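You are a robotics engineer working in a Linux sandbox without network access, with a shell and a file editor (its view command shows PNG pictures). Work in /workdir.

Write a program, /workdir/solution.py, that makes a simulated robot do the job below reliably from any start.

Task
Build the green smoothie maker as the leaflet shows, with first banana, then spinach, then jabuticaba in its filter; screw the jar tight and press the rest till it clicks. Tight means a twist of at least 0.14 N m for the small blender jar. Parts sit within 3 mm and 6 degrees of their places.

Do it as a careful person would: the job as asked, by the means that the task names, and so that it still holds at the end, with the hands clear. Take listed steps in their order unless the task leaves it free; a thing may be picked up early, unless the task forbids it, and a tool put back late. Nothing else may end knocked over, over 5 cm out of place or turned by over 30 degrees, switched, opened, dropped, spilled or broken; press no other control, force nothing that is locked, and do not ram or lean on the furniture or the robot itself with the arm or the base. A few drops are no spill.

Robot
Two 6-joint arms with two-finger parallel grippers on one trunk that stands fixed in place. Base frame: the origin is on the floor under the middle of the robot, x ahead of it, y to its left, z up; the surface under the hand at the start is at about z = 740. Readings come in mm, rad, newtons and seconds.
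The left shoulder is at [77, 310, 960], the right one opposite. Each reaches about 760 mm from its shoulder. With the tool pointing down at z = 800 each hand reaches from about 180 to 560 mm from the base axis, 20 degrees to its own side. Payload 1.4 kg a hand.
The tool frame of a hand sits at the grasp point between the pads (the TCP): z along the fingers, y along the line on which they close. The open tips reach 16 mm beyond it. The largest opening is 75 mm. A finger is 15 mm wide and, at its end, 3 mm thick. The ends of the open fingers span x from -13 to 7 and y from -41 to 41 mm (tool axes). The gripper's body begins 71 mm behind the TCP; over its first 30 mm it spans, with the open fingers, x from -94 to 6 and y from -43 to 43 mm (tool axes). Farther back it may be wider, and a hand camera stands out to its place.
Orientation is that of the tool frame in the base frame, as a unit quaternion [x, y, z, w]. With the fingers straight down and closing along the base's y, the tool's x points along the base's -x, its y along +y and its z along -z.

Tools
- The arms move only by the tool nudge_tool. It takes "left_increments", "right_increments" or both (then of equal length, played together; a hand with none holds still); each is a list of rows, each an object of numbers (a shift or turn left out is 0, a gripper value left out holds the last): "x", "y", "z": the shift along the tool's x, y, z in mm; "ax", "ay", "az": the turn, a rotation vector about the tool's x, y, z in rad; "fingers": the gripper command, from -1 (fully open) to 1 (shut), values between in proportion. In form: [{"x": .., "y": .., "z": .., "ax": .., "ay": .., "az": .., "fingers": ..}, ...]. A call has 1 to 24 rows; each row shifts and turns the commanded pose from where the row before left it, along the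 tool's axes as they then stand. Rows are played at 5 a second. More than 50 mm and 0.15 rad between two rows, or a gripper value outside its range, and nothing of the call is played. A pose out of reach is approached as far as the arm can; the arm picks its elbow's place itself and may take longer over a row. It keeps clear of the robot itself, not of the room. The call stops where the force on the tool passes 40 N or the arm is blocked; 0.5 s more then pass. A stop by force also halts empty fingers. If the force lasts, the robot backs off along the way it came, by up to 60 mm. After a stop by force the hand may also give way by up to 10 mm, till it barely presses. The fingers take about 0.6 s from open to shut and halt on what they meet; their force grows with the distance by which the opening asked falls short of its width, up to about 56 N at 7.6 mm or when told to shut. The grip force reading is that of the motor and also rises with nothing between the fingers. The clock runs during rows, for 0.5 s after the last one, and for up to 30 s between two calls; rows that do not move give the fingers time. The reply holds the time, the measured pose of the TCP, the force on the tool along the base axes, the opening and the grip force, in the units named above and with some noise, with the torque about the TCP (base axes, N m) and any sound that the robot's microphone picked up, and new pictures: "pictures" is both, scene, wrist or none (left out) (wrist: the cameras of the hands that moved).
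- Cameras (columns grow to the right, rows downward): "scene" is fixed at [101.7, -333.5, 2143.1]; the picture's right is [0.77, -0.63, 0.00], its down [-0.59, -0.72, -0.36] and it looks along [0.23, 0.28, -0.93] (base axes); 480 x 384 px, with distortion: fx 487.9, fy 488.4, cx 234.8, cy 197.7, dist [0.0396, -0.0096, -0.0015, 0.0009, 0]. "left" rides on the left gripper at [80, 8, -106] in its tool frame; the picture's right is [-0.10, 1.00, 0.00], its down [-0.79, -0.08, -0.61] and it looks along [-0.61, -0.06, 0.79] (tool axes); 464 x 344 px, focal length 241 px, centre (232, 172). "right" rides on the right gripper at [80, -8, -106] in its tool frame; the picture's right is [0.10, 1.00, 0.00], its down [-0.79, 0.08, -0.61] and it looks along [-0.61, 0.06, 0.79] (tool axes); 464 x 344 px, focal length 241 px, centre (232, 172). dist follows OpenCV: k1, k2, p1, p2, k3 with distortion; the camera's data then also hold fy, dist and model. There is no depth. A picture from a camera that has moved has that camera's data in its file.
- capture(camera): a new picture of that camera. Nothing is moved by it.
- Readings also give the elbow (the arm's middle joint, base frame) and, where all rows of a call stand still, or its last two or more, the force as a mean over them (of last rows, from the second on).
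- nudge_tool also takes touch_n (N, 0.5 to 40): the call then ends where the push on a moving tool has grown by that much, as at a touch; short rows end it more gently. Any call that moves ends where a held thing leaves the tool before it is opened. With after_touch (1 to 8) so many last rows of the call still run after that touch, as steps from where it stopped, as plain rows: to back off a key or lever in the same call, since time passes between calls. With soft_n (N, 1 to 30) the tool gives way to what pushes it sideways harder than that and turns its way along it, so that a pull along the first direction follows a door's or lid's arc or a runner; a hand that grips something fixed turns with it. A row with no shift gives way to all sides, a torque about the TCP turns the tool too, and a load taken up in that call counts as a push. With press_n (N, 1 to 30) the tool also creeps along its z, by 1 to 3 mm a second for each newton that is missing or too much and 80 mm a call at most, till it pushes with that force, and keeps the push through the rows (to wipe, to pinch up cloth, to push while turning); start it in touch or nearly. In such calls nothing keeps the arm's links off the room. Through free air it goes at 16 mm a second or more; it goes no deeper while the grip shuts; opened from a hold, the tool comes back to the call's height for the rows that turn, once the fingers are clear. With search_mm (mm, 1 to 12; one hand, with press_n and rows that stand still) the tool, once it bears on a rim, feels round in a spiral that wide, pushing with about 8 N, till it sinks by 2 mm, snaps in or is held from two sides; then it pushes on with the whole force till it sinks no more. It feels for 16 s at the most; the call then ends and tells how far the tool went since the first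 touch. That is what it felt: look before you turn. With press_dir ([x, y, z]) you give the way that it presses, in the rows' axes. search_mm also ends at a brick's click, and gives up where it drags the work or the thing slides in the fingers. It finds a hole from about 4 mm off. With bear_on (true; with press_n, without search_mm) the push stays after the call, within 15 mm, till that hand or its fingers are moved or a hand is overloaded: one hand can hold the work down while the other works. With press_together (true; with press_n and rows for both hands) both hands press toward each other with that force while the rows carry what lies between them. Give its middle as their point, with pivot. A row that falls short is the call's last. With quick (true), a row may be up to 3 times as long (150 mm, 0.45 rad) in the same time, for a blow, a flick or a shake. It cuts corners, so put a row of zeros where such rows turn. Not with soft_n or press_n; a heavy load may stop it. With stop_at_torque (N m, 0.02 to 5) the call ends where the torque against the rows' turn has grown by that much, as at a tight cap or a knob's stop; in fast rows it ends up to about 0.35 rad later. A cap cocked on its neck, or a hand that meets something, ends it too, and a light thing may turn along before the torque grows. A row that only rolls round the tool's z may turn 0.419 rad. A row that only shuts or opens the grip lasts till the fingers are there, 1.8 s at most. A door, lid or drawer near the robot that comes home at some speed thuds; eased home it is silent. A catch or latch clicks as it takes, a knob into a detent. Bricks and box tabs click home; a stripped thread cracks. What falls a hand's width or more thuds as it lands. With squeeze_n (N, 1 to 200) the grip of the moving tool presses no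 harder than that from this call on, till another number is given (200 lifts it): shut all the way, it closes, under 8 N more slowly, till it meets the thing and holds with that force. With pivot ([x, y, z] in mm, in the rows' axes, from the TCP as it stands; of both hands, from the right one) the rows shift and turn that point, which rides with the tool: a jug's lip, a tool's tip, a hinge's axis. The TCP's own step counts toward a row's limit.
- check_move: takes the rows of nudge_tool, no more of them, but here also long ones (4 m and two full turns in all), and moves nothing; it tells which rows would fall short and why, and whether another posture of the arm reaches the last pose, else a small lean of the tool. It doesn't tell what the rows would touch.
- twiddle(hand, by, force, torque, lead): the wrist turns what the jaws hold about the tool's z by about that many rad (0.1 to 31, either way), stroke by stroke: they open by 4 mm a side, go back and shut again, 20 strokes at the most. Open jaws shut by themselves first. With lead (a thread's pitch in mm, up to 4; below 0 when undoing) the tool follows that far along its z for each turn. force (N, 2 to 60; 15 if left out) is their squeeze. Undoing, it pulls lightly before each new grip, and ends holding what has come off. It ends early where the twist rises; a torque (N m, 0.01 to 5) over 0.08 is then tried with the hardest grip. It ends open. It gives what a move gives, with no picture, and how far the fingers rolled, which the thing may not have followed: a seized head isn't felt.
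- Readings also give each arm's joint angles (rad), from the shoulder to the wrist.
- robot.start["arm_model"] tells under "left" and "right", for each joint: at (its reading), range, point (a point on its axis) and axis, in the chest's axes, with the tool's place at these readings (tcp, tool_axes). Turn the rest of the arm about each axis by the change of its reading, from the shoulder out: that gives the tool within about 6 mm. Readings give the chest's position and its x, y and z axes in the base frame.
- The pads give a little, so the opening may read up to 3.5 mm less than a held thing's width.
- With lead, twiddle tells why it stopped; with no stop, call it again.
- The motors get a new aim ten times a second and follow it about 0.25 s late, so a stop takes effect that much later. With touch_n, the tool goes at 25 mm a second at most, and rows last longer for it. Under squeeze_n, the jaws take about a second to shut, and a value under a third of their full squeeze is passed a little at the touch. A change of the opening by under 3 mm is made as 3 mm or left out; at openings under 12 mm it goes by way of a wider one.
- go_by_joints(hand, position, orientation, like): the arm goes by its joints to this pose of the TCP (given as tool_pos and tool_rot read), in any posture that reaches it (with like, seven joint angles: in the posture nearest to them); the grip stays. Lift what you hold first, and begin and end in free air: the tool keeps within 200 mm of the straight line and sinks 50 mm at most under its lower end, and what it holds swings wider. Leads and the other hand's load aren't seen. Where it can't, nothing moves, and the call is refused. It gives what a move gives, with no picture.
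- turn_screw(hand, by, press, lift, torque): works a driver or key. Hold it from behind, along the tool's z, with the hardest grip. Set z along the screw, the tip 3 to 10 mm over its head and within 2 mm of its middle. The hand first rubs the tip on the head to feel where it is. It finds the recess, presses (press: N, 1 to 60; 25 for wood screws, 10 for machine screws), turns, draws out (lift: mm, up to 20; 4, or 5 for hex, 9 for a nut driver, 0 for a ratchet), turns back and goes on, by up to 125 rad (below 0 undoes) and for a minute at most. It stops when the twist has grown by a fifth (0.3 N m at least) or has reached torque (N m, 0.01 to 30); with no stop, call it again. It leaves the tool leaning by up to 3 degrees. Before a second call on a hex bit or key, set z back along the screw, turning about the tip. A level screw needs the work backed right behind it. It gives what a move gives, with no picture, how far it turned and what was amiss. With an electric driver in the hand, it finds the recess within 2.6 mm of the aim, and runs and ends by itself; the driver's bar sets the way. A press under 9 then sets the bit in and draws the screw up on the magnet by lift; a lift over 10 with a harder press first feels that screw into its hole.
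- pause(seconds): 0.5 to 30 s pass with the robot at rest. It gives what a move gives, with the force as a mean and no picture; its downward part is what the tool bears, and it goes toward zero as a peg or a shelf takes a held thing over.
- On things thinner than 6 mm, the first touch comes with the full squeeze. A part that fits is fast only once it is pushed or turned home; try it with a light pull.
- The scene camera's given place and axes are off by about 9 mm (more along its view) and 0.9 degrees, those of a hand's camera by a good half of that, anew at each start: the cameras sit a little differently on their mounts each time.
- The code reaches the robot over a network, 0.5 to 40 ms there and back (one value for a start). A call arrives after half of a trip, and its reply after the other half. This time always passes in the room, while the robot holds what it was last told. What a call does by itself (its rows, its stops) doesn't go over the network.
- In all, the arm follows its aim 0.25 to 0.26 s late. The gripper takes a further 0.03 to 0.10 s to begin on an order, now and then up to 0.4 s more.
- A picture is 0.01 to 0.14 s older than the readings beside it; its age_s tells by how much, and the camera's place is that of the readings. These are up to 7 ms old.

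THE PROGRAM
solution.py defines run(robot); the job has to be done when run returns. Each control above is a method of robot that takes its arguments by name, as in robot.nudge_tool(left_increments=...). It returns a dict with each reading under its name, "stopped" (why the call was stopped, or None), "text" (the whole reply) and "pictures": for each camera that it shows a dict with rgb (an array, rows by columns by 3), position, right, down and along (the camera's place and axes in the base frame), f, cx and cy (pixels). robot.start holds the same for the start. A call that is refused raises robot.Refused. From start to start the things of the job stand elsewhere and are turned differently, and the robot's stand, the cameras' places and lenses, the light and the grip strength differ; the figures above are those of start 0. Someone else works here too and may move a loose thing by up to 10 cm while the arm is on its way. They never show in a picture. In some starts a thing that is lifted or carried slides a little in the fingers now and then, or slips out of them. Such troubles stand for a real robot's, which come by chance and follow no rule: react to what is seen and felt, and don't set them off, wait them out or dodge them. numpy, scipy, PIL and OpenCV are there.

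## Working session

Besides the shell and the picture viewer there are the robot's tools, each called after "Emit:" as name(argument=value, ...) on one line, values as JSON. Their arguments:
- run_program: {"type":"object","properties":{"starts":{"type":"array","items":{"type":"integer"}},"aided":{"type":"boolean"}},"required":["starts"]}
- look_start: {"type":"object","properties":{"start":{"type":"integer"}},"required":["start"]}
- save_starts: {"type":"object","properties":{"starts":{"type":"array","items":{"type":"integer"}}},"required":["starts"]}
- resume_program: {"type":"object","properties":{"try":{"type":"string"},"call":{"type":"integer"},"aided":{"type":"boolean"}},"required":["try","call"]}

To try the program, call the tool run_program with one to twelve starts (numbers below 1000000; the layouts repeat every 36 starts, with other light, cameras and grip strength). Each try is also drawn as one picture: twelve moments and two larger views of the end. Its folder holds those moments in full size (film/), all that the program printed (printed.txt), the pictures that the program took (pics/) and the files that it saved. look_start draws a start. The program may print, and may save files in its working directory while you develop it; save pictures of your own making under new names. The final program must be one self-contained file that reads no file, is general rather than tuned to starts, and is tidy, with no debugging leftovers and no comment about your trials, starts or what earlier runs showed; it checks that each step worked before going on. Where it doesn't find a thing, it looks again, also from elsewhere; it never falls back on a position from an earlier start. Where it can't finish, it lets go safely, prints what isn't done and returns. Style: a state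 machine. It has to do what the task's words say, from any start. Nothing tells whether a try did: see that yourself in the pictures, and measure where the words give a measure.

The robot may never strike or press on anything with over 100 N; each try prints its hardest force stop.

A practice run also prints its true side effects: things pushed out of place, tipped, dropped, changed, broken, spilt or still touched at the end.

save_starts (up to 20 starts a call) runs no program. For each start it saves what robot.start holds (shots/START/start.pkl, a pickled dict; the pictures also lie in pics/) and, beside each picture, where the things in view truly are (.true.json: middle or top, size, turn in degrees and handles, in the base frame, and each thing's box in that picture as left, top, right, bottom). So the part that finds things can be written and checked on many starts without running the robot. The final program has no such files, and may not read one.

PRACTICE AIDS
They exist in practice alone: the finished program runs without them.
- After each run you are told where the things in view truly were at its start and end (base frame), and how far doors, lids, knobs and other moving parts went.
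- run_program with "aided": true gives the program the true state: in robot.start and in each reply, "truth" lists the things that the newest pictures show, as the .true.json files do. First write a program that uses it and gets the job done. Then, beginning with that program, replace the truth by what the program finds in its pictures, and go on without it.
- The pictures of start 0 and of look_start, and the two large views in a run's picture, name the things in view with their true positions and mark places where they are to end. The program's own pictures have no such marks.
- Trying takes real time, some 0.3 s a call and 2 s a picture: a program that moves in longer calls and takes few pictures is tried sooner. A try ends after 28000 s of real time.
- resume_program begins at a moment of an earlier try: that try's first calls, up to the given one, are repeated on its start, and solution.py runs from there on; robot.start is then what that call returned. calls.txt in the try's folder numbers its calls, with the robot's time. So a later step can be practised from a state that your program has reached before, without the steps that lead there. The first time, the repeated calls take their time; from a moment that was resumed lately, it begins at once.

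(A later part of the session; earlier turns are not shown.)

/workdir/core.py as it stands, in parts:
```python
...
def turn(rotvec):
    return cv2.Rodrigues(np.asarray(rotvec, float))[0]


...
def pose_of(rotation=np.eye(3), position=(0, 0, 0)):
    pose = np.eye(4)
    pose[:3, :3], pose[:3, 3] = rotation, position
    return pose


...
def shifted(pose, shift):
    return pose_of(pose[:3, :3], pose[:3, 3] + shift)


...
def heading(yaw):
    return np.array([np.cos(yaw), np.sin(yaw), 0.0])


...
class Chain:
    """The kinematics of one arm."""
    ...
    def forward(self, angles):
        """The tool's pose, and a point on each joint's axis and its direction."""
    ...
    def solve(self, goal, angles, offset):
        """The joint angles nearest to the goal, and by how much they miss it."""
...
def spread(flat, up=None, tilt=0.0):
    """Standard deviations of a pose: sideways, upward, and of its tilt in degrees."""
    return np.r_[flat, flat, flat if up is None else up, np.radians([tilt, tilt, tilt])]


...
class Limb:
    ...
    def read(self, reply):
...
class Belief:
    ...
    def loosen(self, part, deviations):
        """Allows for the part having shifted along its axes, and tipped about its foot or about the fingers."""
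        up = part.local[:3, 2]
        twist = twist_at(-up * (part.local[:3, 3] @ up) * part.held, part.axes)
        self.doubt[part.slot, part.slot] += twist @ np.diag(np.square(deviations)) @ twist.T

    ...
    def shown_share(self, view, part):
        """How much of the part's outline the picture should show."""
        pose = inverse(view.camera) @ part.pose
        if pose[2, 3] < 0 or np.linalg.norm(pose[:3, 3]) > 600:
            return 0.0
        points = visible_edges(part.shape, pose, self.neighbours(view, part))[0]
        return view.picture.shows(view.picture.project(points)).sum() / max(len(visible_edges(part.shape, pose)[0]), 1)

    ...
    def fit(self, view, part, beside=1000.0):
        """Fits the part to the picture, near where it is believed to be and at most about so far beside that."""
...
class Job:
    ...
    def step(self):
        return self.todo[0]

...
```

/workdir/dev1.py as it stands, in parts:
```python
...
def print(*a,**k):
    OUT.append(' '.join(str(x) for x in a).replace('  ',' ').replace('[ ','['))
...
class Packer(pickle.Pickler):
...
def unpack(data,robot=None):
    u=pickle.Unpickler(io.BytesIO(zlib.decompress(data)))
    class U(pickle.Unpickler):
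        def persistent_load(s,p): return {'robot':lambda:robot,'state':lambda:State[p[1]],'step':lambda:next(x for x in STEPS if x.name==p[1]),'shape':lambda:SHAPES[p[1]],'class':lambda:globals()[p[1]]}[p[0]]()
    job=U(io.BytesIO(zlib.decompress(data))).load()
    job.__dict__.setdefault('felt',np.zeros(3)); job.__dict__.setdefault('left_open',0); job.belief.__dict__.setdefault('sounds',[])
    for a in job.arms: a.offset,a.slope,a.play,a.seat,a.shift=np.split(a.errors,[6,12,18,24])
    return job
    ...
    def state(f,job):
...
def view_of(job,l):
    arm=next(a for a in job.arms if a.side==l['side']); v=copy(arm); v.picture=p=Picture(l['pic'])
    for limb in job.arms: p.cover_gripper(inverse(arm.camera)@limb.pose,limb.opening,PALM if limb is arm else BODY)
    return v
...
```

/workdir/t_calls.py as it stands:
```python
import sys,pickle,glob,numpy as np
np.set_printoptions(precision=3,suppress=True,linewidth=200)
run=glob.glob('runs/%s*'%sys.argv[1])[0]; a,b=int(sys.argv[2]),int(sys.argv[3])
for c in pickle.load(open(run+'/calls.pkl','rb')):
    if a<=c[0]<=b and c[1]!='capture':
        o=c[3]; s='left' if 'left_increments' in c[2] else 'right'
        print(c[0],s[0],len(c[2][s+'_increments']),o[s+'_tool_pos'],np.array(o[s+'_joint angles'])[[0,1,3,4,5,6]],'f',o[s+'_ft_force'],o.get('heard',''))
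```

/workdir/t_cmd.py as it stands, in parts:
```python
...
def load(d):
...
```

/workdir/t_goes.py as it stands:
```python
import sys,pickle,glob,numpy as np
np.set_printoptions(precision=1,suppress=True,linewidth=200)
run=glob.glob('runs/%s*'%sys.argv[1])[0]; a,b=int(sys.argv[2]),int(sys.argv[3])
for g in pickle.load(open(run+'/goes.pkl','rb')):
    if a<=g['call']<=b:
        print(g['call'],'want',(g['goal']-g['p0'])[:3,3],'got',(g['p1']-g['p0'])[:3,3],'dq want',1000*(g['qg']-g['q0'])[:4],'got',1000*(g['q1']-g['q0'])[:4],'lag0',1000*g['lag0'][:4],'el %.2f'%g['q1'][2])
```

```bash
cd /workdir && python3 t_calls.py 051_start18 498 512; echo; python3 t_goes.py 051_start18 498 512; echo; python3 t_calls.py 051_start18 615 635; echo; python3 t_goes.py 051_start18 615 635
```

```text
498 r 7 [554.8, 10.2, 1017.8] [0.63  0.559 1.244 0.375 1.911 0.367] f [-2.8, -4.8, 5.7] 
499 r 7 [553.9, 10.3, 1018.0] [0.649 0.567 1.232 0.387 1.988 0.415] f [-0.2, -4.3, 6.4] 
500 r 7 [553.6, 11.0, 1018.2] [0.668 0.59  1.192 0.428 2.066 0.476] f [0.5, -4.4, 6.6] 
501 r 11 [555.0, 9.5, 1020.3] [0.665 0.586 1.194 0.419 2.066 0.454] f [0.4, -1.4, 2.3] 
502 r 3 [555.2, 9.9, 1020.3] [0.665 0.586 1.194 0.419 2.065 0.464] f [0.9, -0.2, 1.7] 
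503 r 8 [556.9, 11.3, 1041.4] [0.667 0.611 1.072 0.522 2.072 0.461] f [0.2, -0.7, -1.2] 
505 l 4 [530.3, 79.6, 880.6] [ 0.36   0.482  2.128 -0.635  1.297 -0.089] f [-1.1, 0.9, 9.7] 
506 r 16 [589.9, 21.0, 1041.0] [ 0.443  0.84   0.67   0.689  1.147 -0.134] f [-1.6, -0.2, -0.5] 
507 r 1 [589.9, 21.0, 1041.1] [ 0.443  0.84   0.67   0.689  1.147 -0.134] f [-1.3, -1.1, -0.8] 
508 r 13 [590.4, 23.0, 1019.7] [ 0.445  0.803  0.827  0.564  1.145 -0.133] f [2.4, 0.4, 0.9] 
509 r 5 [591.2, 24.6, 1021.8] [ 0.445  0.805  0.826  0.555  1.145 -0.133] f [0.6, 0.9, -0.8] 
510 r 3 [593.3, 24.9, 1029.0] [ 0.445  0.796  0.826  0.541  1.145 -0.133] f [1.8, 0.9, 1.1] 
511 r 3 [593.3, 24.9, 1028.9] [ 0.445  0.796  0.827  0.541  1.145 -0.133] f [1.7, 0.3, 0.8] 
512 r 3 [591.7, 24.6, 1027.6] [ 0.445  0.796  0.826  0.55   1.141 -0.129] f [0.1, -0.8, 0.1] 

502 want [ 0.   0.  24.7] got [ 2.6  0.7 21.1] dq want [  -0.     8.1 -111.4  103.7] got [   0.   25. -122.  103.] lag0 [ 0.  4. -2.  9.] el 1.07
505 want [32.6  8.5  3.7] got [33.8  9.5 -0.8] dq want [-222.7  217.5 -391.5  164.5] got [-221.2  229.  -402.   167. ] lag0 [-0. -8.  5.  5.] el 0.67
507 want [ -0.2   0.9 -17.6] got [  0.7   0.7 -21.5] dq want [   0.4  -41.2  151.8 -119.8] got [   0.  -37.  157. -125.] lag0 [-3.  -3.5  5.   2.5] el 0.83
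512 want [ 0.   0.  19.8] got [ 1.1  0.6 14.3] dq want [   0.    34.1 -141.6  108. ] got [   0.   59. -173.  129.] lag0 [-0.9 -8.   0.8 -2.3] el 0.65

615 l 7 [530.7, 80.1, 883.5] [ 0.36   0.471  2.112 -0.593  1.299 -0.098] f [0.4, -1.0, 3.9] 
616 l 11 [529.0, 79.4, 881.5] [ 0.361  0.475  2.115 -0.595  1.299 -0.094] f [-0.2, 0.2, 8.6] 
617 r 4 [588.0, 22.0, 1046.5] [ 0.445  0.85   0.632  0.721  1.143 -0.136] f [-1.3, -1.0, -0.4] 
618 r 15 [587.7, 23.4, 1015.0] [ 0.449  0.808  0.829  0.576  1.148 -0.134] f [2.2, 0.8, 0.3] 
619 r 13 [589.5, 26.7, 1022.2] [ 0.454  0.843  0.735  0.635  1.155 -0.129] f [-2.3, -1.4, -0.8] 
620 r 6 [590.1, 26.6, 1022.3] [ 0.452  0.841  0.738  0.63   1.155 -0.129] f [-0.1, -0.6, 0.1] 
621 r 6 [588.5, 23.5, 1014.6] [ 0.452  0.834  0.77   0.627  1.169 -0.127] f [2.2, 1.3, -0.6] 
622 r 7 [590.1, 24.1, 1025.9] [ 0.449  0.836  0.735  0.639  1.154 -0.133] f [0.4, 0.1, 0.3] 
623 r 10 [588.7, 23.8, 1026.1] [ 0.449  0.82   0.764  0.62   1.148 -0.133] f [0.0, -0.5, -0.1] 
624 r 5 [590.5, 23.3, 1027.8] [ 0.449  0.815  0.773  0.606  1.157 -0.133] f [-1.2, -0.5, 0.1] 
625 r 8 [591.0, 23.2, 1027.3] [ 0.447  0.805  0.799  0.581  1.157 -0.133] f [0.2, 0.6, 0.2] 
626 r 5 [590.2, 24.2, 1029.5] [ 0.447  0.805  0.794  0.586  1.148 -0.133] f [1.7, 0.2, 0.1] 
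627 r 7 [589.4, 23.7, 1026.6] [ 0.447  0.792  0.827  0.564  1.148 -0.133] f [3.0, 1.3, 1.3] 
628 r 4 [590.0, 24.2, 1028.3] [ 0.449  0.787  0.834  0.55   1.148 -0.133] f [6.1, 1.8, 2.0] 
629 r 8 [589.8, 23.3, 1027.7] [ 0.445  0.771  0.873  0.52   1.145 -0.133] f [2.6, 1.6, 0.4] 
630 r 8 [589.8, 24.9, 1029.8] [ 0.449  0.763  0.89   0.499  1.147 -0.133] f [2.0, 0.5, 0.2] 
631 r 7 [589.7, 23.8, 1028.6] [ 0.447  0.756  0.906  0.487  1.145 -0.133] f [1.5, 0.9, 1.0] 
632 r 7 [588.9, 24.2, 1025.0] [ 0.447  0.747  0.937  0.461  1.147 -0.133] f [1.3, 1.2, 1.2] 
633 r 3 [589.3, 24.2, 1028.4] [ 0.449  0.74   0.942  0.454  1.147 -0.134] f [0.5, 0.7, 1.1] 
634 r 3 [589.3, 24.2, 1028.4] [ 0.449  0.74   0.942  0.454  1.147 -0.134] f [1.1, 0.0, -0.2] 
635 r 3 [589.0, 24.0, 1030.7] [ 0.449  0.74   0.93   0.464  1.147 -0.134] f [-1.0, -0.3, 0.6] 

616 want [ 0.3 -0.2  0.3] got [ 1.  -0.   1.2] dq want [  1.5   4.8 -12.8  10.8] got [  0.  31. -68.  51.] lag0 [-3.  8. -5.  5.] el 0.63
617 want [  0.2   1.7 -22.9] got [ -0.6   0.7 -31.6] dq want [   2.6  -50.1  189.5 -148.8] got [   3.2  -42.   197.  -145. ] lag0 [ 3. -8.  5. -5.] el 0.83
618 want [1.7 2.5 8.8] got [2.  3.4 7.2] dq want [  2.9  30.3 -89.8  58.9] got [  5.  35. -94.  59.] lag0 [ 2.4 -8.  -2.5 -5. ] el 0.73
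619 want [ 0.   0.  -1.3] got [-0.   0.9  0.1] dq want [-0.  -2.2  9.5 -7.3] got [ 0. -2.  3. -5.] lag0 [ 0.9  3.3 -0.8  4.9] el 0.74
621 want [1.5 1.3 9.2] got [ 1.1  1.6 11.3] dq want [ -3.4   2.7 -27.8   6. ] got [ -1.2   2.  -35.   12. ] lag0 [ 0.9  1.1 -5.   5. ] el 0.73
622 want [ 0.  0. -4.] got [-1.4 -0.3  0.2] dq want [  0.   -6.5  28.  -21.6] got [  0. -16.  29. -19.] lag0 [-3.   8.   2.2 -1. ] el 0.76
624 want [ 0.  0. -4.] got [ 0.4 -0.1 -0.5] dq want [  0.   -5.7  26.3 -20.7] got [ -2. -10.  26. -25.] lag0 [-3.   6.5 -5.   1.7] el 0.80
626 want [ 0.  0. -4.] got [-0.8 -0.5 -2.9] dq want [  0.   -5.2  25.4 -20.3] got [  0. -13.  33. -22.] lag0 [-1.  -3.7  5.  -5. ] el 0.83
628 want [ 0.  0. -4.] got [-1.   0.1 -0.6] dq want [  0.   -4.3  23.8 -19.5] got [ -2. -16.  39. -30.] lag0 [-1.   4.8 -5.   4.2] el 0.87
629 want [ 0.  0. -4.] got [ 1.1 -0.4  2.1] dq want [  0.   -3.6  22.3 -18.8] got [  0.2  -8.   17.  -21. ] lag0 [ 1.   3.7 -5.   5. ] el 0.89
630 want [ 0.  0. -4.] got [-0.7 -0.1 -1.2] dq want [  0.   -3.3  21.7 -18.5] got [  0.  -7.  16. -12.] lag0 [ 0.8 -3.6  5.  -2.8] el 0.91
631 want [ 0.  0. -4.] got [-0.9  0.3 -3.6] dq want [  0.   -3.   21.2 -18.3] got [  0.  -9.  31. -26.] lag0 [ 0.8 -4.3  5.  -5. ] el 0.94
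635 want [ 0.   0.  16.5] got [ 0.8  1.  13.9] dq want [  0.   17.  -95.6  79. ] got [   0.   26. -101.   81.] lag0 [ 0.8 -2.  -4.8  2.7] el 0.83
```

```bash
cd /workdir && cat > t_flex.py <<'EOF'
import sys,pickle,glob,numpy as np
exec(open('core.py').read()+open('dev1.py').read())
np.set_printoptions(precision=1,suppress=True,linewidth=200)
run=glob.glob('runs/%s*'%sys.argv[1])[0]; a,b=int(sys.argv[2]),int(sys.argv[3])
M=pickle.load(open(run+'/marks.pkl','rb')); job=unpack(list(M.values())[0]['job']); A={x.side:x for x in job.arms}
cmd={}
for c in pickle.load(open(run+'/calls.pkl','rb')):
    if c[1]=='capture': continue
    o=c[3]; s='left' if 'left_increments' in c[2] else 'right'; arm=A[s]
    rd=pose_of(Rotation.from_quat(o[s+'_tool_rot']).as_matrix(),o[s+'_tool_pos'])
    if s not in cmd: cmd[s]=arm.reading
    for r in c[2][s+'_increments']:
        cmd[s]=cmd[s]@pose_of(turn([r.get(k,0) for k in ('ax','ay','az')]),[r.get(k,0) for k in 'xyz'])
    if o['stopped'] or any('out of reach' in k for k in o): cmd[s]=rd
    if a<=c[0]<=b:
        q=np.array(o[s+'_joint angles'])[Chain.JOINTS]; fk=arm.chain.forward(q)[0]
        qr=arm.chain.solve(rd,q,np.zeros(6))[0]; qc=arm.chain.solve(cmd[s],q,np.zeros(6))[0]
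        print(c[0],s[0],'t%.1f'%o['t'],'z %.1f'%rd[2,3],'rd-fk',(rd-fk)[:3,3],'cmd-rd',(cmd[s]-rd)[:3,3],'q',(1000*q[1:4]).round().astype(int),'qc-q',(1000*(qc-q)[1:4]).round().astype(int),'qr-q',(1000*(qr-q)[1:4]).round().astype(int),'f',np.array(o[s+'_ft_force']))
EOF
python3 t_flex.py 051_start18 506 512; echo; python3 t_flex.py 051_start18 617 635
```

```text
(no output)
```

```bash
cd /workdir && cat build.sh; sed -i 's/a,b=int(sys.argv\[2\]),int(sys.argv\[3\])/lo,hi=int(sys.argv[2]),int(sys.argv[3])/; s/if a<=c\[0\]<=b/if lo<=c[0]<=hi/' t_flex.py; python3 t_flex.py 051_start18 506 512; echo; python3 t_flex.py 051_start18 617 635
```

```text
#!/bin/bash
# build.sh [extra files...] -> solution.py (dev build when extras are given)
cd /workdir; cat src/[a-z]_*.py "$@" > solution.py; cat src/[a-z]_*.py > core.py; python3 -m py_compile solution.py
```

```bash
cd /workdir && sed -i 's/^        print(c\[0\]/        __builtins__.print(c[0]/' t_flex.py; python3 t_flex.py 051_start18 506 512; echo; python3 t_flex.py 051_start18 617 635
```

```text
506 r t817.5 z 1041.0 rd-fk [-0.  -0.2 -0.7] cmd-rd [-1.2  0.2 -1.7] q [840 670 689] qc-q [-2  8  2] qr-q [ 1 -1  2] f [-1.6 -0.2 -0.5]
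507 r t818.2 z 1041.1 rd-fk [-0.  -0.2 -0.6] cmd-rd [-1.2  0.2 -1.8] q [840 670 689] qc-q [-2  8  2] qr-q [ 1 -2  3] f [-1.3 -1.1 -0.8]
508 r t821.4 z 1019.7 rd-fk [ 0.1 -0.1 -0.7] cmd-rd [-1.3  0.5  5.9] q [803 827 564] qc-q [-10   2   0] qr-q [ 0  3 -2] f [2.4 0.4 0.9]
509 r t822.9 z 1021.8 rd-fk [-0.7  0.7  0.8] cmd-rd [-1.4  0.7  6. ] q [805 826 555] qc-q [-12   3  -2] qr-q [-1  0  0] f [ 0.6  0.9 -0.8]
510 r t825.2 z 1029.0 rd-fk [-0.1  0.3  0.3] cmd-rd [-3.5  0.4 -1.2] q [796 826 541] qc-q [-3  3 12] qr-q [-1  1 -1] f [1.8 0.9 1.1]
511 r t826.4 z 1028.9 rd-fk [-0.   0.3  0.6] cmd-rd [-3.5  0.4 -1.1] q [796 827 541] qc-q [-3  2 12] qr-q [ 0 -2  0] f [1.7 0.3 0.8]
512 r t827.7 z 1027.6 rd-fk [0.2 0.  0.2] cmd-rd [-1.9  0.7  0.2] q [796 826 550] qc-q [-3  3  3] qr-q [-2  4 -5] f [ 0.1 -0.8  0.1]

617 r t1016.0 z 1046.5 rd-fk [ 0.1 -0.2  0.5] cmd-rd [5.5 1.  5.8] q [850 632 721] qc-q [-19  35 -58] qr-q [-1  2 -2] f [-1.3 -1.  -0.4]
618 r t1019.5 z 1015.0 rd-fk [ 0.1 -0.6  0.4] cmd-rd [ 7.3  1.9 14.5] q [808 829 576] qc-q [-16   7 -53] qr-q [-3  6 -4] f [2.2 0.8 0.3]
619 r t1022.6 z 1022.2 rd-fk [ 0.  -0.7  0.1] cmd-rd [6.7 0.8 6. ] q [843 735 635] qc-q [ -6  10 -43] qr-q [-3  5 -2] f [-2.3 -1.4 -0.8]
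620 r t1024.4 z 1022.3 rd-fk [-0.4  0.1 -0.6] cmd-rd [6.4 1.1 9.2] q [841 738 630] qc-q [-15  23 -55] qr-q [-2  5 -2] f [-0.1 -0.6  0.1]
621 r t1026.1 z 1014.6 rd-fk [-0.2  0.2  0.4] cmd-rd [ 6.8  1.3 13.4] q [834 770 627] qc-q [ -8  -9 -34] qr-q [-2  3 -3] f [ 2.2  1.3 -0.6]
622 r t1028.1 z 1025.9 rd-fk [-0.  -0.1  0.2] cmd-rd [7.3 0.7 7.6] q [836 735 639] qc-q [ -1   0 -41] qr-q [-1  2 -1] f [0.4 0.1 0.3]
623 r t1030.6 z 1026.1 rd-fk [ 0.2 -0.7 -0.7] cmd-rd [ 7.9  0.6 12.4] q [820 764 620] qc-q [ -9   4 -49] qr-q [0 1 0] f [ 0.  -0.5 -0.1]
624 r t1032.2 z 1027.8 rd-fk [ 0.1 -0.6 -0.2] cmd-rd [ 8.4  0.4 11.6] q [815 773 606] qc-q [ -4  -5 -42] qr-q [-4  7 -5] f [-1.2 -0.5  0.1]
625 r t1034.3 z 1027.3 rd-fk [-0.6  0.2 -0.1] cmd-rd [ 7.   0.1 13.7] q [805 799 581] qc-q [-14   6 -45] qr-q [-2  3  0] f [0.2 0.6 0.2]
626 r t1035.8 z 1029.5 rd-fk [-0.1  0.2  0.5] cmd-rd [ 6.3  0.6 11.9] q [805 794 586] qc-q [-14  11 -50] qr-q [-2  3 -3] f [1.7 0.2 0.1]
627 r t1037.8 z 1026.6 rd-fk [ 0.   0.2 -0.2] cmd-rd [ 7.   1.  13.4] q [792 827 564] qc-q [-10   2 -48] qr-q [ 1  0 -1] f [3.  1.3 1.3]
628 r t1039.1 z 1028.3 rd-fk [ 0.3 -0.9 -0.9] cmd-rd [ 7.3  0.9 12.8] q [787 834 550] qc-q [ -5  -5 -40] qr-q [1 1 1] f [6.1 1.8 2. ]
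629 r t1041.2 z 1027.7 rd-fk [-0.2  0.3 -0. ] cmd-rd [ 7.   1.6 14.4] q [771 873 520] qc-q [ -6 -10 -39] qr-q [-1  3 -3] f [2.6 1.6 0.4]
630 r t1043.4 z 1029.8 rd-fk [ 0.2 -0.3  0.9] cmd-rd [ 6.7 -0.1 12.8] q [763 890 499] qc-q [-13   6 -47] qr-q [-1  0  0] f [2.  0.5 0.2]
631 r t1045.3 z 1028.6 rd-fk [ 0.1 -0.3  0.1] cmd-rd [ 7.   1.1 13. ] q [756 906 487] qc-q [-13  11 -56] qr-q [-1  1 -1] f [1.5 0.9 1. ]
632 r t1047.2 z 1025.0 rd-fk [-0.6  0.4 -0.2] cmd-rd [ 7.7  0.6 14.9] q [747 937 461] qc-q [-10   0 -48] qr-q [-1  2  0] f [1.3 1.2 1.2]
633 r t1049.6 z 1028.4 rd-fk [ 0.4 -0.6 -0.1] cmd-rd [ 7.3  0.6 11.5] q [740 942 454] qc-q [ -3  -5 -41] qr-q [ 2 -3  3] f [0.5 0.7 1.1]
634 r t1050.7 z 1028.4 rd-fk [ 0.4 -0.6 -0.1] cmd-rd [ 7.3  0.6 11.5] q [740 942 454] qc-q [ -3  -5 -41] qr-q [ 2 -3  3] f [ 1.1  0.  -0.2]
635 r t1052.0 z 1030.7 rd-fk [ 0.2 -0.8 -1.1] cmd-rd [7.6 0.8 9.2] q [740 930 464] qc-q [ -3   7 -51] qr-q [1 1 1] f [-1.  -0.3  0.6]
```

```bash
cd /workdir && python3 t_flex.py 051_start18 646 663 | cut -c1-170; echo;  python3 t_flex.py 051_start18 549 557 | cut -c1-170; grep -n -A14 "== TIGHTEN jar #645" runs/051_start18/log.txt | cut -c1-220
```

```text
646 r t1069.9 z 1042.2 rd-fk [ 0.  -0.1 -0.1] cmd-rd [ 6.7 -1.   5.8] q [833 684 679] qc-q [-10  20 -49] qr-q [0 0 0] f [0.5 0.  0.5]
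647 r t1070.6 z 1042.2 rd-fk [-0.  -0.1  0.5] cmd-rd [ 6.7 -1.   5.8] q [834 684 679] qc-q [-11  20 -49] qr-q [-1  0  0] f [-0.8  0.8  0.5]
648 l t1074.8 z 916.9 rd-fk [0.2 0.4 0.3] cmd-rd [-73.3  28.7 -86.8] q [  94 2421 -480] qc-q [ 86 -59 502] qr-q [-1  0  1] f [ 0.5 -0.1  1. ]
649 l t1075.5 z 916.8 rd-fk [0.2 0.4 0.2] cmd-rd [-73.3  28.7 -86.7] q [  94 2421 -480] qc-q [ 86 -59 502] qr-q [0 0 0] f [-0.5 -0.7  0. ]
651 l t1078.0 z 890.5 rd-fk [ 0.2 -0.4  0.5] cmd-rd [ -88.8   36.3 -114.2] q [ 365 2217 -565] qc-q [106  40 368] qr-q [ 0  0 -1] f [-1.4 -0.1 -0.6]
652 l t1078.8 z 890.5 rd-fk [ 0.2 -0.5  0.5] cmd-rd [ -88.8   36.4 -114.2] q [ 365 2217 -565] qc-q [106  40 368] qr-q [ 0  0 -1] f [-1.3  1.8  0.7]
654 l t1081.5 z 885.6 rd-fk [-0.3 -0.   0.2] cmd-rd [ -95.7   39.1 -126. ] q [ 454 2108 -552] qc-q [117  72 334] qr-q [-2  1  2] f [-0.7  0.9  0.3]
656 l t1084.1 z 884.7 rd-fk [0.3 0.  1.3] cmd-rd [-103.5   42.4 -132. ] q [ 468 2112 -586] qc-q [112  98 325] qr-q [-2  0 -1] f [-0.6  0.   0.7]
657 l t1086.0 z 883.3 rd-fk [0.3 0.  0.6] cmd-rd [-121.9   50.7 -142.6] q [ 469 2121 -602] qc-q [119 107 391] qr-q [-1 -1 -1] f [-1.2  0.4  3.8]
658 l t1089.5 z 886.0 rd-fk [-0.4  0.2  0.3] cmd-rd [0. 0. 0.] q [ 473 2131 -646] qc-q [-2  1  2] qr-q [-2  1  2] f [ 0.5  0.1 -0.7]
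659 l t1093.0 z 911.8 rd-fk [0.1 0.  0.1] cmd-rd [ 0.6 -0.4  3.7] q [ 101 2487 -606] qc-q [ -5   3 -13] qr-q [0 0 1] f [ 0.5 -1.   0.3]
660 l t1093.7 z 911.9 rd-fk [0.1 0.2 0.2] cmd-rd [ 0.6 -0.6  3.6] q [ 101 2487 -606] qc-q [ -5   3 -13] qr-q [-1  0  1] f [ 1.3 -0.1  0.1]
661 l t1098.2 z 1075.5 rd-fk [-0.2 -0.2  0.3] cmd-rd [-0.   2.7  1.2] q [ 110 1363 1272] qc-q [-18  19 -16] qr-q [-3  3 -3] f [-0.7 -1.  -0.8]
662 l t1098.9 z 1075.5 rd-fk [-0.2 -0.2  0.3] cmd-rd [-0.   2.7  1.2] q [ 110 1363 1272] qc-q [-18  19 -16] qr-q [-3  3 -3] f [-1.2 -1.  -0.6]

549 r t892.6 z 1016.4 rd-fk [-0.2 -0.3 -0.6] cmd-rd [0. 0. 0.] q [ 611 1215  257] qc-q [0 2 0] qr-q [0 2 0] f [ 0.2 -0.3 -0.2]
550 r t894.0 z 1013.0 rd-fk [-0.2  0.2  0.6] cmd-rd [ 4.8 -2.4  3.4] q [ 613 1215  276] qc-q [ -2   2 -19] qr-q [-2  2 -2] f [-0.2 -0.7 -0.1]
551 r t896.3 z 1039.6 rd-fk [-0.3  0.4 -0.3] cmd-rd [3.8 1.1 7.1] q [ 628 1066  431] qc-q [ -6   6 -32] qr-q [ 0  2 -1] f [-1.3 -1.5 -1. ]
552 r t897.0 z 1039.7 rd-fk [-0.2  0.4 -0.2] cmd-rd [3.7 1.1 7. ] q [ 628 1066  431] qc-q [ -6   6 -32] qr-q [0 0 0] f [-1.2 -0.4 -0.1]
553 l t900.4 z 897.3 rd-fk [-0.1 -0.3  0.4] cmd-rd [ -1.2   0.7 -18.5] q [ 445 2147 -663] qc-q [ 35 -22  44] qr-q [-1  0 -1] f [-2.3  1.9 -4.4]
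554 l t904.1 z 977.1 rd-fk [-0.2 -0.4  0.3] cmd-rd [-18.1   9.  -56.4] q [  56 2517 -878] qc-q [ 18 -30 282] qr-q [-1 -1  2] f [ 1.3 -0.7 -0.7]
555 l t904.8 z 977.1 rd-fk [-0.2 -0.4  0.3] cmd-rd [-18.1   9.  -56.4] q [  56 2517 -878] qc-q [ 18 -30 282] qr-q [-1 -1  2] f [ 1.5 -1.5  0.2]
556 l t909.9 z 1075.7 rd-fk [-0.5  0.  -0.1] cmd-rd [ 10.2  -1.8 -31.3] q [  84 1396 1253] qc-q [ 260 -243  222] qr-q [ 1 -1  4] f [-0.8 -0.1 -0.4]
557 l t910.6 z 1075.7 rd-fk [-0.5  0.  -0.1] cmd-rd [ 10.2  -1.8 -31.3] q [  84 1396 1253] qc-q [ 260 -243  222] qr-q [ 1 -1  4] f [-1.2  0.3 -0.8]
371:== TIGHTEN jar #645 t1067 try4
372- look156 #650 l: base 0.74(2) coll 0.78
373- look157 #653 l: base 0.75 coll 0.93
374- look158 #655 l: base 0.72 coll 0.89
375-  #658 t1090 l f [0.5 0.1 -0.7] w 74.9 gf 0.1 | stopped in row 11 (left hand): the arm was blocked (hand on something outside); the commanded pose is now the measured one
376-tighten: the left arm fell short: stopped in row 11 (left hand): the arm was blocked (hand on something outside); the commanded pose is now the measured one
377-== RECOVER jar #658 t1090 try5
378- look159 #663 l: base 0.68(2) coll 0.83
379-== SCREW jar #663 t1099 try5
380- look160 #664 l: base 0.70 coll 0.82
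381- look161 #665 l:
382- look162 #666 r: base 0.71 coll 0.84
383-  bearing jar near -95 -> -93 true -92.0
384-== TIGHTEN jar #666 t1099 try5
385- look163 #670 l: base 0.71 coll 0.74
```

```bash
cd /workdir && cat > t_rows.py <<'EOF'
import sys,pickle,glob,numpy as np
np.set_printoptions(precision=3,suppress=True,linewidth=200)
run=glob.glob('runs/%s*'%sys.argv[1])[0]; want=[int(a) for a in sys.argv[2:]]
for c in pickle.load(open(run+'/calls.pkl','rb')):
    if c[0] in want and c[1]!='capture':
        o=c[3]; s='left' if 'left_increments' in c[2] else 'right'; R=c[2][s+'_increments']
        print(c[0],s[0],len(R),np.array([sum(r.get(k,0) for r in R) for k in ('x','y','z','ax','ay','az')]),np.array(o[s+'_joint angles'])[[0,1,3,4,5,6]],o[s+'_ft_force'],o[s+'_wrist_torque'],o['stopped'] and o['stopped'][:60])
EOF
python3 t_rows.py 051_start18 612 613 614 615 616 654 656 657 658; grep -c "blocked" runs/051_start*/log.txt; grep -h "blocked" runs/051_start*/log.txt | cut -c1-130
```

```text
612 l 10 [-3.392 -1.085 26.543  0.002  0.007 -0.   ] [ 0.361  0.452  2.11  -0.567  1.302 -0.101] [-0.9, 0.0, -0.2] [-0.01, -0.02, -0.01] None
614 l 8 [10.737  0.649  1.126  0.006  0.008  0.002] [ 0.361  0.466  2.119 -0.599  1.3   -0.101] [-0.3, 0.6, 0.9] [-0.02, 0.07, 0.01] None
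615 l 7 [21.938 -2.439 -1.384 -0.     0.068 -0.022] [ 0.36   0.471  2.112 -0.593  1.299 -0.098] [0.4, -1.0, 3.9] [-0.05, 0.04, 0.0] None
616 l 11 [56.199 -4.868 -1.031  0.01   0.17  -0.049] [ 0.361  0.475  2.115 -0.595  1.299 -0.094] [-0.2, 0.2, 8.6] [-0.14, -0.06, 0.0] None
654 l 10 [-5.138  0.09  24.64  -0.001  0.004 -0.004] [ 0.358  0.454  2.108 -0.552  1.293 -0.106] [-0.7, 0.9, 0.3] [0.01, -0.01, -0.03] None
656 l 9 [ 8.369 -0.885  2.594 -0.002 -0.002 -0.001] [ 0.363  0.468  2.112 -0.586  1.302 -0.103] [-0.6, 0.0, 0.7] [0.02, 0.09, -0.03] None
657 l 7 [23.949 -1.976 -1.644  0.004  0.074 -0.017] [ 0.363  0.469  2.121 -0.602  1.302 -0.093] [-1.2, 0.4, 3.8] [-0.16, 0.02, 0.02] None
658 l 11 [56.815 -5.372 -2.331  0.008  0.16  -0.052] [ 0.36   0.473  2.131 -0.646  1.3   -0.086] [0.5, 0.1, -0.7] [-0.09, -0.06, -0.06] stopped in row 11 (left hand): the arm was blocked (hand on 
runs/051_start16/log.txt:2
runs/051_start17/log.txt:0
runs/051_start18/log.txt:2
runs/051_start19/log.txt:0
runs/051_start20/log.txt:0
runs/051_start21/log.txt:2
runs/051_start22/log.txt:0
runs/051_start23/log.txt:0
  #415 t600 r f [-0.7 -0.1 1.2] w 24.1 gf 0.1 | stopped in row 9 (right hand): the arm was blocked (hand on something outside); th
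screw: the right arm fell short: stopped in row 9 (right hand): the arm was blocked (hand on something outside); the commanded pos
  #658 t1090 l f [0.5 0.1 -0.7] w 74.9 gf 0.1 | stopped in row 11 (left hand): the arm was blocked (hand on something outside); th
tighten: the left arm fell short: stopped in row 11 (left hand): the arm was blocked (hand on something outside); the commanded po
  #552 t774 r f [1.2 0.1 0.4] w 24.0 gf 0.0 | stopped in row 9 (right hand): the arm was blocked (hand on something outside); the 
screw: the right arm fell short: stopped in row 9 (right hand): the arm was blocked (hand on something outside); the commanded pos
```

```bash
cd /workdir && cat > t_hold.py <<'EOF'
import sys,pickle,glob,numpy as np
np.set_printoptions(precision=3,suppress=True,linewidth=200)
for run in sorted(glob.glob('runs/0[45]*')):
    try: C=pickle.load(open(run+'/calls.pkl','rb'))
    except: continue
    C=[c for c in C if c[1]=='nudge_tool']
    L=[c for c in C if 'left_increments' in c[2]]
    for p,c in zip(L,L[1:]):
        o=c[3]; R=c[2]['left_increments']; s=np.array([sum(r.get(k,0) for r in R) for k in ('x','y','z','ax','ay','az')])
        if (o['left_ft_force'][2]>6 or o['stopped'] and 'blocked' in o['stopped']) and s[0]>30:
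            s0=np.array([sum(r.get(k,0) for r in p[2]['left_increments']) for k in ('x','y','z','ax','ay','az')])
            print(run[5:],c[0],len(R),s[[0,4]],s0[[0,4]],'fz',o['left_ft_force'][2],'dz %.1f'%(o['left_tool_pos'][2]-p[3]['left_tool_pos'][2]),'BLOCK' if o['stopped'] else '')
EOF
python3 t_hold.py | tail -40
```

```text
040_start1 400 15 [90.161  0.277] [11.64   0.008] fz 10.0 dz -5.6 
040_start2 402 15 [87.379  0.26 ] [8.449 0.003] fz 17.1 dz -9.2 
040_start3 366 15 [90.742  0.266] [7.132 0.004] fz 0.0 dz 4.0 BLOCK
040_start3 399 15 [88.093  0.263] [11.505  0.008] fz 9.3 dz -4.2 
040_start5 397 16 [92.301  0.276] [10.827  0.011] fz 9.7 dz -5.6 
043_start10 445 14 [80.04   0.235] [9.597 0.004] fz 8.3 dz -3.3 
043_start11 448 14 [80.597  0.244] [9.63  0.005] fz 8.2 dz -4.5 
043_start12 455 14 [77.172  0.234] [10.324  0.007] fz 8.5 dz -3.6 
043_start13 386 15 [83.827  0.246] [-0.58  -0.028] fz 16.6 dz -5.1 
043_start14 470 14 [81.151  0.24 ] [7.348 0.013] fz 7.7 dz -4.4 
043_start15 421 14 [75.484  0.234] [ 7.913 -0.001] fz 8.2 dz -3.7 
049_start13 391 12 [60.582  0.156] [-0.311 -0.   ] fz 9.0 dz -2.8 
050_start13 391 12 [60.881  0.162] [-0.214 -0.   ] fz 10.8 dz -2.5 
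051_start16 515 14 [80.364  0.235] [-0.257 -0.   ] fz 6.7 dz -10.3 
051_start17 462 11 [57.421  0.163] [-0.732 -0.   ] fz 9.0 dz -2.9 
051_start18 480 11 [57.125  0.16 ] [-0.105 -0.   ] fz 9.4 dz -2.3 
051_start18 535 11 [57.563  0.165] [21.611  0.068] fz 8.6 dz -2.5 
051_start18 577 11 [55.731  0.154] [-0.206 -0.   ] fz 8.5 dz -2.0 
051_start18 616 11 [56.199  0.17 ] [21.938  0.068] fz 8.6 dz -2.0 
051_start18 658 11 [56.815  0.16 ] [23.949  0.074] fz -0.7 dz 2.7 BLOCK
051_start18 678 11 [55.652  0.166] [21.262  0.067] fz 8.9 dz -2.2 
051_start19 401 11 [55.901  0.165] [-1.099 -0.   ] fz 8.6 dz -2.4 
051_start20 496 12 [61.147  0.164] [ 0.052 -0.   ] fz 9.4 dz -3.1 
051_start20 560 12 [60.189  0.17 ] [23.433  0.073] fz 8.5 dz -2.7 
051_start21 652 11 [55.498  0.149] [-0.724 -0.   ] fz 8.5 dz -3.1 
051_start21 700 11 [55.932  0.163] [20.737  0.067] fz 8.0 dz -2.7 
051_start22 452 11 [57.713  0.155] [-0.092 -0.   ] fz 8.9 dz -2.6 
051_start23 535 11 [57.616  0.159] [-0.978 -0.   ] fz 8.1 dz -3.1 
```

```bash
cd /workdir && for s in 16 21; do grep -B7 "not seen where" runs/051_start$s/log.txt | cut -c1-150; done | head -70
```

```text
== CARRY pad #97 t167 try0
 look33 #98 r: base 0.68/0.73
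 look34 #102 r: base 0.43/0.51 pad 0.76(2)
 look35 #103 l: base 0.48(2) pad 0.65
  pad est [2.2 -1.1 43.7] tilt 0.3 | err [1.6 -1.1 -0.3] true tilt 1 yaw -131
== INSERT pad #104 t178 try0
 look36 #105 r: -base 0.32/0.41
insert: the base is not seen where it was
--
== CARRY pad #107 t182 try1
 look37 #108 r: base 0.42/0.51
 look38 #110 r: base 0.45/0.52 pad 0.69
 look39 #111 l: base 0.51 pad 0.66
  pad est [-3. -0.2 43.3] tilt 0.4 | err [1.5 -1.2 -0.7] true tilt 0 yaw -131
== INSERT pad #112 t186 try1
 look40 #113 r: -base 0.35/0.41
insert: the base is not seen where it was
--
== CARRY pad #115 t190 try2
 look41 #116 r: base 0.46/0.55
 look42 #118 r: base 0.50/0.56 pad 0.70
 look43 #119 l: base 0.50 pad 0.64
  pad est [0.4 0.2 44.3] tilt 0.2 | err [0.8 -0.8 -0.7] true tilt 1 yaw -130
== INSERT pad #120 t195 try2
 look44 #121 r: -base 0.33/0.40
insert: the base is not seen where it was
== CARRY collar #143 t228 try0
 look51 #144 r: base 0.60
 look52 #148 r: base 0.39 pad 0.45(2) coll 0.52
 look53 #149 l: base 0.42 coll 0.52
  collar est [-3.9 0.2 38.8] tilt 0.9 | err [0.3 -0.3 -0.2] true tilt 1 yaw -127
== INSERT collar #150 t238 try0
 look54 #151 r: -base 0.32
insert: the base is not seen where it was
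--
== CARRY collar #153 t242 try1
 look55 #154 r: base 0.46
 look56 #156 r: base 0.44 pad 0.51 coll 0.50
 look57 #157 l: base 0.43 coll 0.50
  collar est [-0.7 1.7 37.2] tilt 0.5 | err [-0.6 -0.7 0.2] true tilt 1 yaw -126
== INSERT collar #158 t246 try1
 look58 #159 r: -base 0.33
insert: the base is not seen where it was
--
== CARRY collar #161 t250 try2
 look59 #162 r: base 0.45
 look60 #164 r: base 0.46 pad 0.72 coll 0.63
 look61 #165 l: base 0.47 coll 0.54
  collar est [-1.1 0.1 43.8] tilt 0.4 | err [0.1 -0.3 -0.2] true tilt 0 yaw -126
== INSERT collar #166 t255 try2
 look62 #167 r: -base 0.32
insert: the base is not seen where it was
--
== CARRY collar #192 t291 try3
 look69 #193 r: base 0.62
 look70 #197 r: base 0.50 pad 0.51 coll 0.56
 look71 #198 l: base 0.43 coll 0.52
  collar est [-1.8 1.6 40.4] tilt 0.7 | err [-0.7 0.1 0.4] true tilt 1 yaw -127
== INSERT collar #199 t303 try3
 look72 #200 r: -base 0.35/0.50
insert: the base is not seen where it was
--
== CARRY collar #202 t306 try4
 look73 #203 r: base 0.43
 look74 #205 r: base 0.51 pad 0.72 coll 0.66
 look75 #206 l: base 0.45 coll 0.54
  collar est [-0.4 -0.8 43.9] tilt 0.2 | err [-0.2 -0.3 -0.1] true tilt 1 yaw -126
== INSERT collar #207 t311 try4
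 look76 #208 r: -base 0.36
insert: the base is not seen where it was
```

```bash
cd /workdir && cat > t_false.py <<'EOF'
import sys,pickle,glob,numpy as np
exec(open('core.py').read()+open('dev1.py').read())
P=__builtins__.print
rng=np.random.default_rng(1); true=[]; false=[]
for run in sorted(glob.glob('runs/051*')):
    L=pickle.load(open(run+'/looks.pkl','rb'))
    for i in rng.choice(np.arange(15,min(len(L),110)),14,replace=False):
        l=L[i]; job=unpack(l['job']); v=view_of(job,l); B=job.belief; b=job.base
        if job.state.name not in('CARRY','INSERT','CHECK') or B.shown_share(v,b)<0.2: continue
        t=B.fit(v,b).share; true.append((t,job.step.name,run[-2:],i))
        for k in range(3):
            job=unpack(l['job']); v=view_of(job,l); B=job.belief; b=job.base
            d=rng.uniform(20,100); b.local=shifted(b.local,d*heading(rng.uniform(0,7)))
            if B.shown_share(v,b)<0.2: continue
            s1=B.fit(v,b).share; B.loosen(b,spread(3,tilt=.3)); s2=B.fit(v,b).share; false.append((s1,s2,d,job.step.name))
P('true',np.round(np.percentile([t[0] for t in true],[0,5,25,50]),2),len(true),[(round(t[0],2),)+t[1:] for t in sorted(true)[:6]])
P('false',np.round(np.percentile([f[0] for f in false],[50,90,95,99,100]),2).tolist(),np.round(np.percentile([f[1] for f in false],[50,90,95,99,100]),2).tolist(),len(false))
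P([tuple(np.round(f[:3],2).tolist())+f[3:] for f in sorted(false)[-8:]])
EOF
time python3 t_false.py
```

```text
true [0.3 0.4 0.5 0.6] 66 [(np.float64(0.35), 'pad', '16', np.int64(40)), (np.float64(0.35), 'collar', '21', np.int64(72)), (np.float64(0.38), 'pad', '20', np.int64(38)), (np.float64(0.39), 'pad', '16', np.int64(54)), (np.float64(0.41), 'pad', '17', np.int64(36)), (np.float64(0.42), 'pad', '16', np.int64(37))]
false [0.0, 0.12, 0.15, 0.24, 0.6] [0.07, 0.17, 0.28, 0.47, 0.54] 189
[(0.16, 0.2, 21.61, 'gasket'), (0.17, 0.45, 32.58, 'jar'), (0.17, 0.13, 32.63, 'jar'), (0.17, 0.17, 86.15, 'impeller'), (0.17, 0.36, 23.68, 'gasket'), (0.24, 0.17, 81.97, 'impeller'), (0.26, 0.51, 25.25, 'pad'), (0.6, 0.46, 87.76, 'impeller')]
real	0m25.566s
user	0m30.102s
sys	0m1.105s
```

```bash
cd /workdir && awk '/^== CARRY jar/{on=1} /^== SCREW jar/{exit} on' runs/051_start20/log.txt | cut -c1-170; for s in 16 17 18 19 21 22 23; do awk '/^== CHECK jar/{on=1} /^== SCREW jar/{exit} on' runs/051_start$s/log.txt | grep -v "^==" | cut -c1-170; done
```

```text
== CARRY jar #282 t409 try0
 look103 #283 l: base 0.62 coll 0.80
 look104 #287 l: base 0.60 coll 0.77 jar 0.37(3)
 look105 #288 r: jar 0.39/0.44
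  jar est [-0.3 2.5 72.9] tilt 1.2 | err [1.3 0.5 -0.1] true tilt 1 yaw -91
 look106 #289 l:
  bearing jar near -86 -> -92 true -91.0
 look107 #292 l: base 0.59 coll 0.77 jar 0.36
 look108 #293 r: jar 0.49
  jar est [-0.2 3.6 72.2] tilt 0.4 | err [0.5 0.6 -0.8] true tilt 1 yaw -85
== INSERT jar #294 t423 try0
 look109 #295 l: base 0.59 coll 0.75 jar 0.40
 look110 #296 r: jar 0.46
  jar est [-0.2 0.2 55.7] tilt 0.3 | err [0.4 0.3 -1.3] true tilt 1 yaw -85
 look111 #298 l: base 0.60 coll 0.74 jar 0.40
 look112 #299 r: jar 0.49
  jar est [1.4 1.3 45. ] tilt 0.7 | err [0.1 0.4 -1. ] true tilt 1 yaw -85
 look113 #301 l: base 0.60 coll 0.73 jar 0.45
 look114 #302 r: jar 0.46
  jar est [0. -0. 52.6] tilt 0.2 | err [-0.3 1. -1.4] true tilt 1 yaw -85
 look115 #304 l: base 0.59 coll 0.74 jar 0.41
 look116 #305 r: jar 0.46
  jar est [-0.4 -0.8 39.5] tilt 0.3 | err [0.2 0.3 0.5] true tilt 1 yaw -85
== RELEASE jar #305 t435 try0
== CHECK jar #309 t442 try0
 look117 #310 l: base 0.61 coll 0.76 jar 0.51
 look118 #311 r: jar 0.36/0.49(9)
  jar est [7.7 3.9 40.7] tilt 5.0 | err [7.6 4. 4.7] true tilt 0 yaw -84
check: the jar sits askew
== REGRIP jar #311 t442 try1
 look119 #312 l: base 0.62 coll 0.76
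 look120 #314 l: base 0.59 coll 0.74 jar 0.24/0.38(6)
 look121 #315 r: jar 0.30/0.40(5)
  jar est [6.5 3.2 40. ] tilt 5.3 | err [6.5 3.3 4. ] true tilt 0 yaw -84
  settle [-0.8 -1.4 -4.4] -> [-0.1 -0.7 -1.7] 4
  #321 t457 r {'squeeze_n': 200} f [0.8 0.3 -1. ] w 4.8 gf 51.2 | heard: pop
== CARRY jar #323 t463 try1
 look122 #324 l: base 0.48 -coll 0.08
 look123 #326 l: base 0.53 -coll 0.09 jar 0.30(3)
 look124 #327 r: jar 0.52
  jar est [-0.3 -1.7 71.2] tilt 0.4 | err [1.2 -0.5 1.2] true tilt 2 yaw -70
 look125 #328 l:
  bearing jar near -86 -> -75 true -70.0
 look126 #331 l: base 0.52/0.60 -coll 0.22 jar 0.28
 look127 #332 r: jar 0.45/0.55(2)
  jar est [1.7 -1.1 74.6] tilt 1.5 | err [3.7 -1.9 2.6] true tilt 1 yaw -81
== INSERT jar #333 t471 try1
 look128 #334 l: base 0.53 -coll 0.10 jar 0.34(4)
 look129 #335 r: jar 0.55
  jar est [-0.7 -0. 54.3] tilt 1.0 | err [1.9 -1.9 1.3] true tilt 1 yaw -82
 look130 #337 l: base 0.56 -coll 0.33 jar 0.32/0.43(3)
 look131 #338 r: jar 0.47/0.52
  jar est [0.4 1.2 40.9] tilt 0.3 | err [2.4 -1.6 -0.1] true tilt 1 yaw -81
== RELEASE jar #338 t476 try1
== CHECK jar #342 t483 try1
 look132 #343 l: base 0.63 coll 0.68 jar 0.43
 look133 #344 r: jar 0.43(2)
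  jar est [1.4 -1.5 36.3] tilt 1.0 | err [1.4 -1.3 -0.7] true tilt 0 yaw -81
 look151 #405 l: base 0.51 coll 0.73 jar 0.30(2)
 look152 #406 r: jar 0.32(2)
  jar est [-0.7 0.5 37. ] tilt 0.7 | err [-1.  1.2 1. ] true tilt 0 yaw -114
 look119 #351 l: base 0.49 coll 0.62 jar 0.42
 look120 #352 r: jar 0.29/0.50(5)
  jar est [2.7 0.7 39.3] tilt 4.4 | err [2.2 0.3 3.3] true tilt 0 yaw -76
 look119 #361 l: base 0.60 coll 0.79 jar 0.45
 look120 #362 r: jar 0.49(3)
  jar est [1.3 -0.3 36.4] tilt 2.3 | err [1.3 0.2 0.4] true tilt 0 yaw -87
 look117 #310 l: base 0.65 coll 0.85 jar 0.44
 look118 #311 r: -jar 0.16
  jar est [0.9 0.5 35.6] tilt 0.9 | err [1.4 0.6 -0.4] true tilt 0 yaw -94
 look168 #495 l: base 0.45 coll 0.68 jar 0.37
 look169 #496 r: jar 0.29(2)
  jar est [0.2 -0.4 36.8] tilt 0.6 | err [-0. -0.4 0.8] true tilt 0 yaw -113
 look120 #313 l: base 0.51 coll 0.63 jar 0.36
 look121 #314 r: jar 0.35/0.64(6)
  jar est [3.4 3.8 37.8] tilt 4.2 | err [2.7 3.7 1.8] true tilt 0 yaw -83
 look143 #424 l: base 0.67 coll 0.79 jar 0.36
 look144 #425 r: -jar 0.22
  jar est [1.5 -0.5 35.9] tilt 1.1 | err [1.4 -0.2 -0.1] true tilt 0 yaw -48
```

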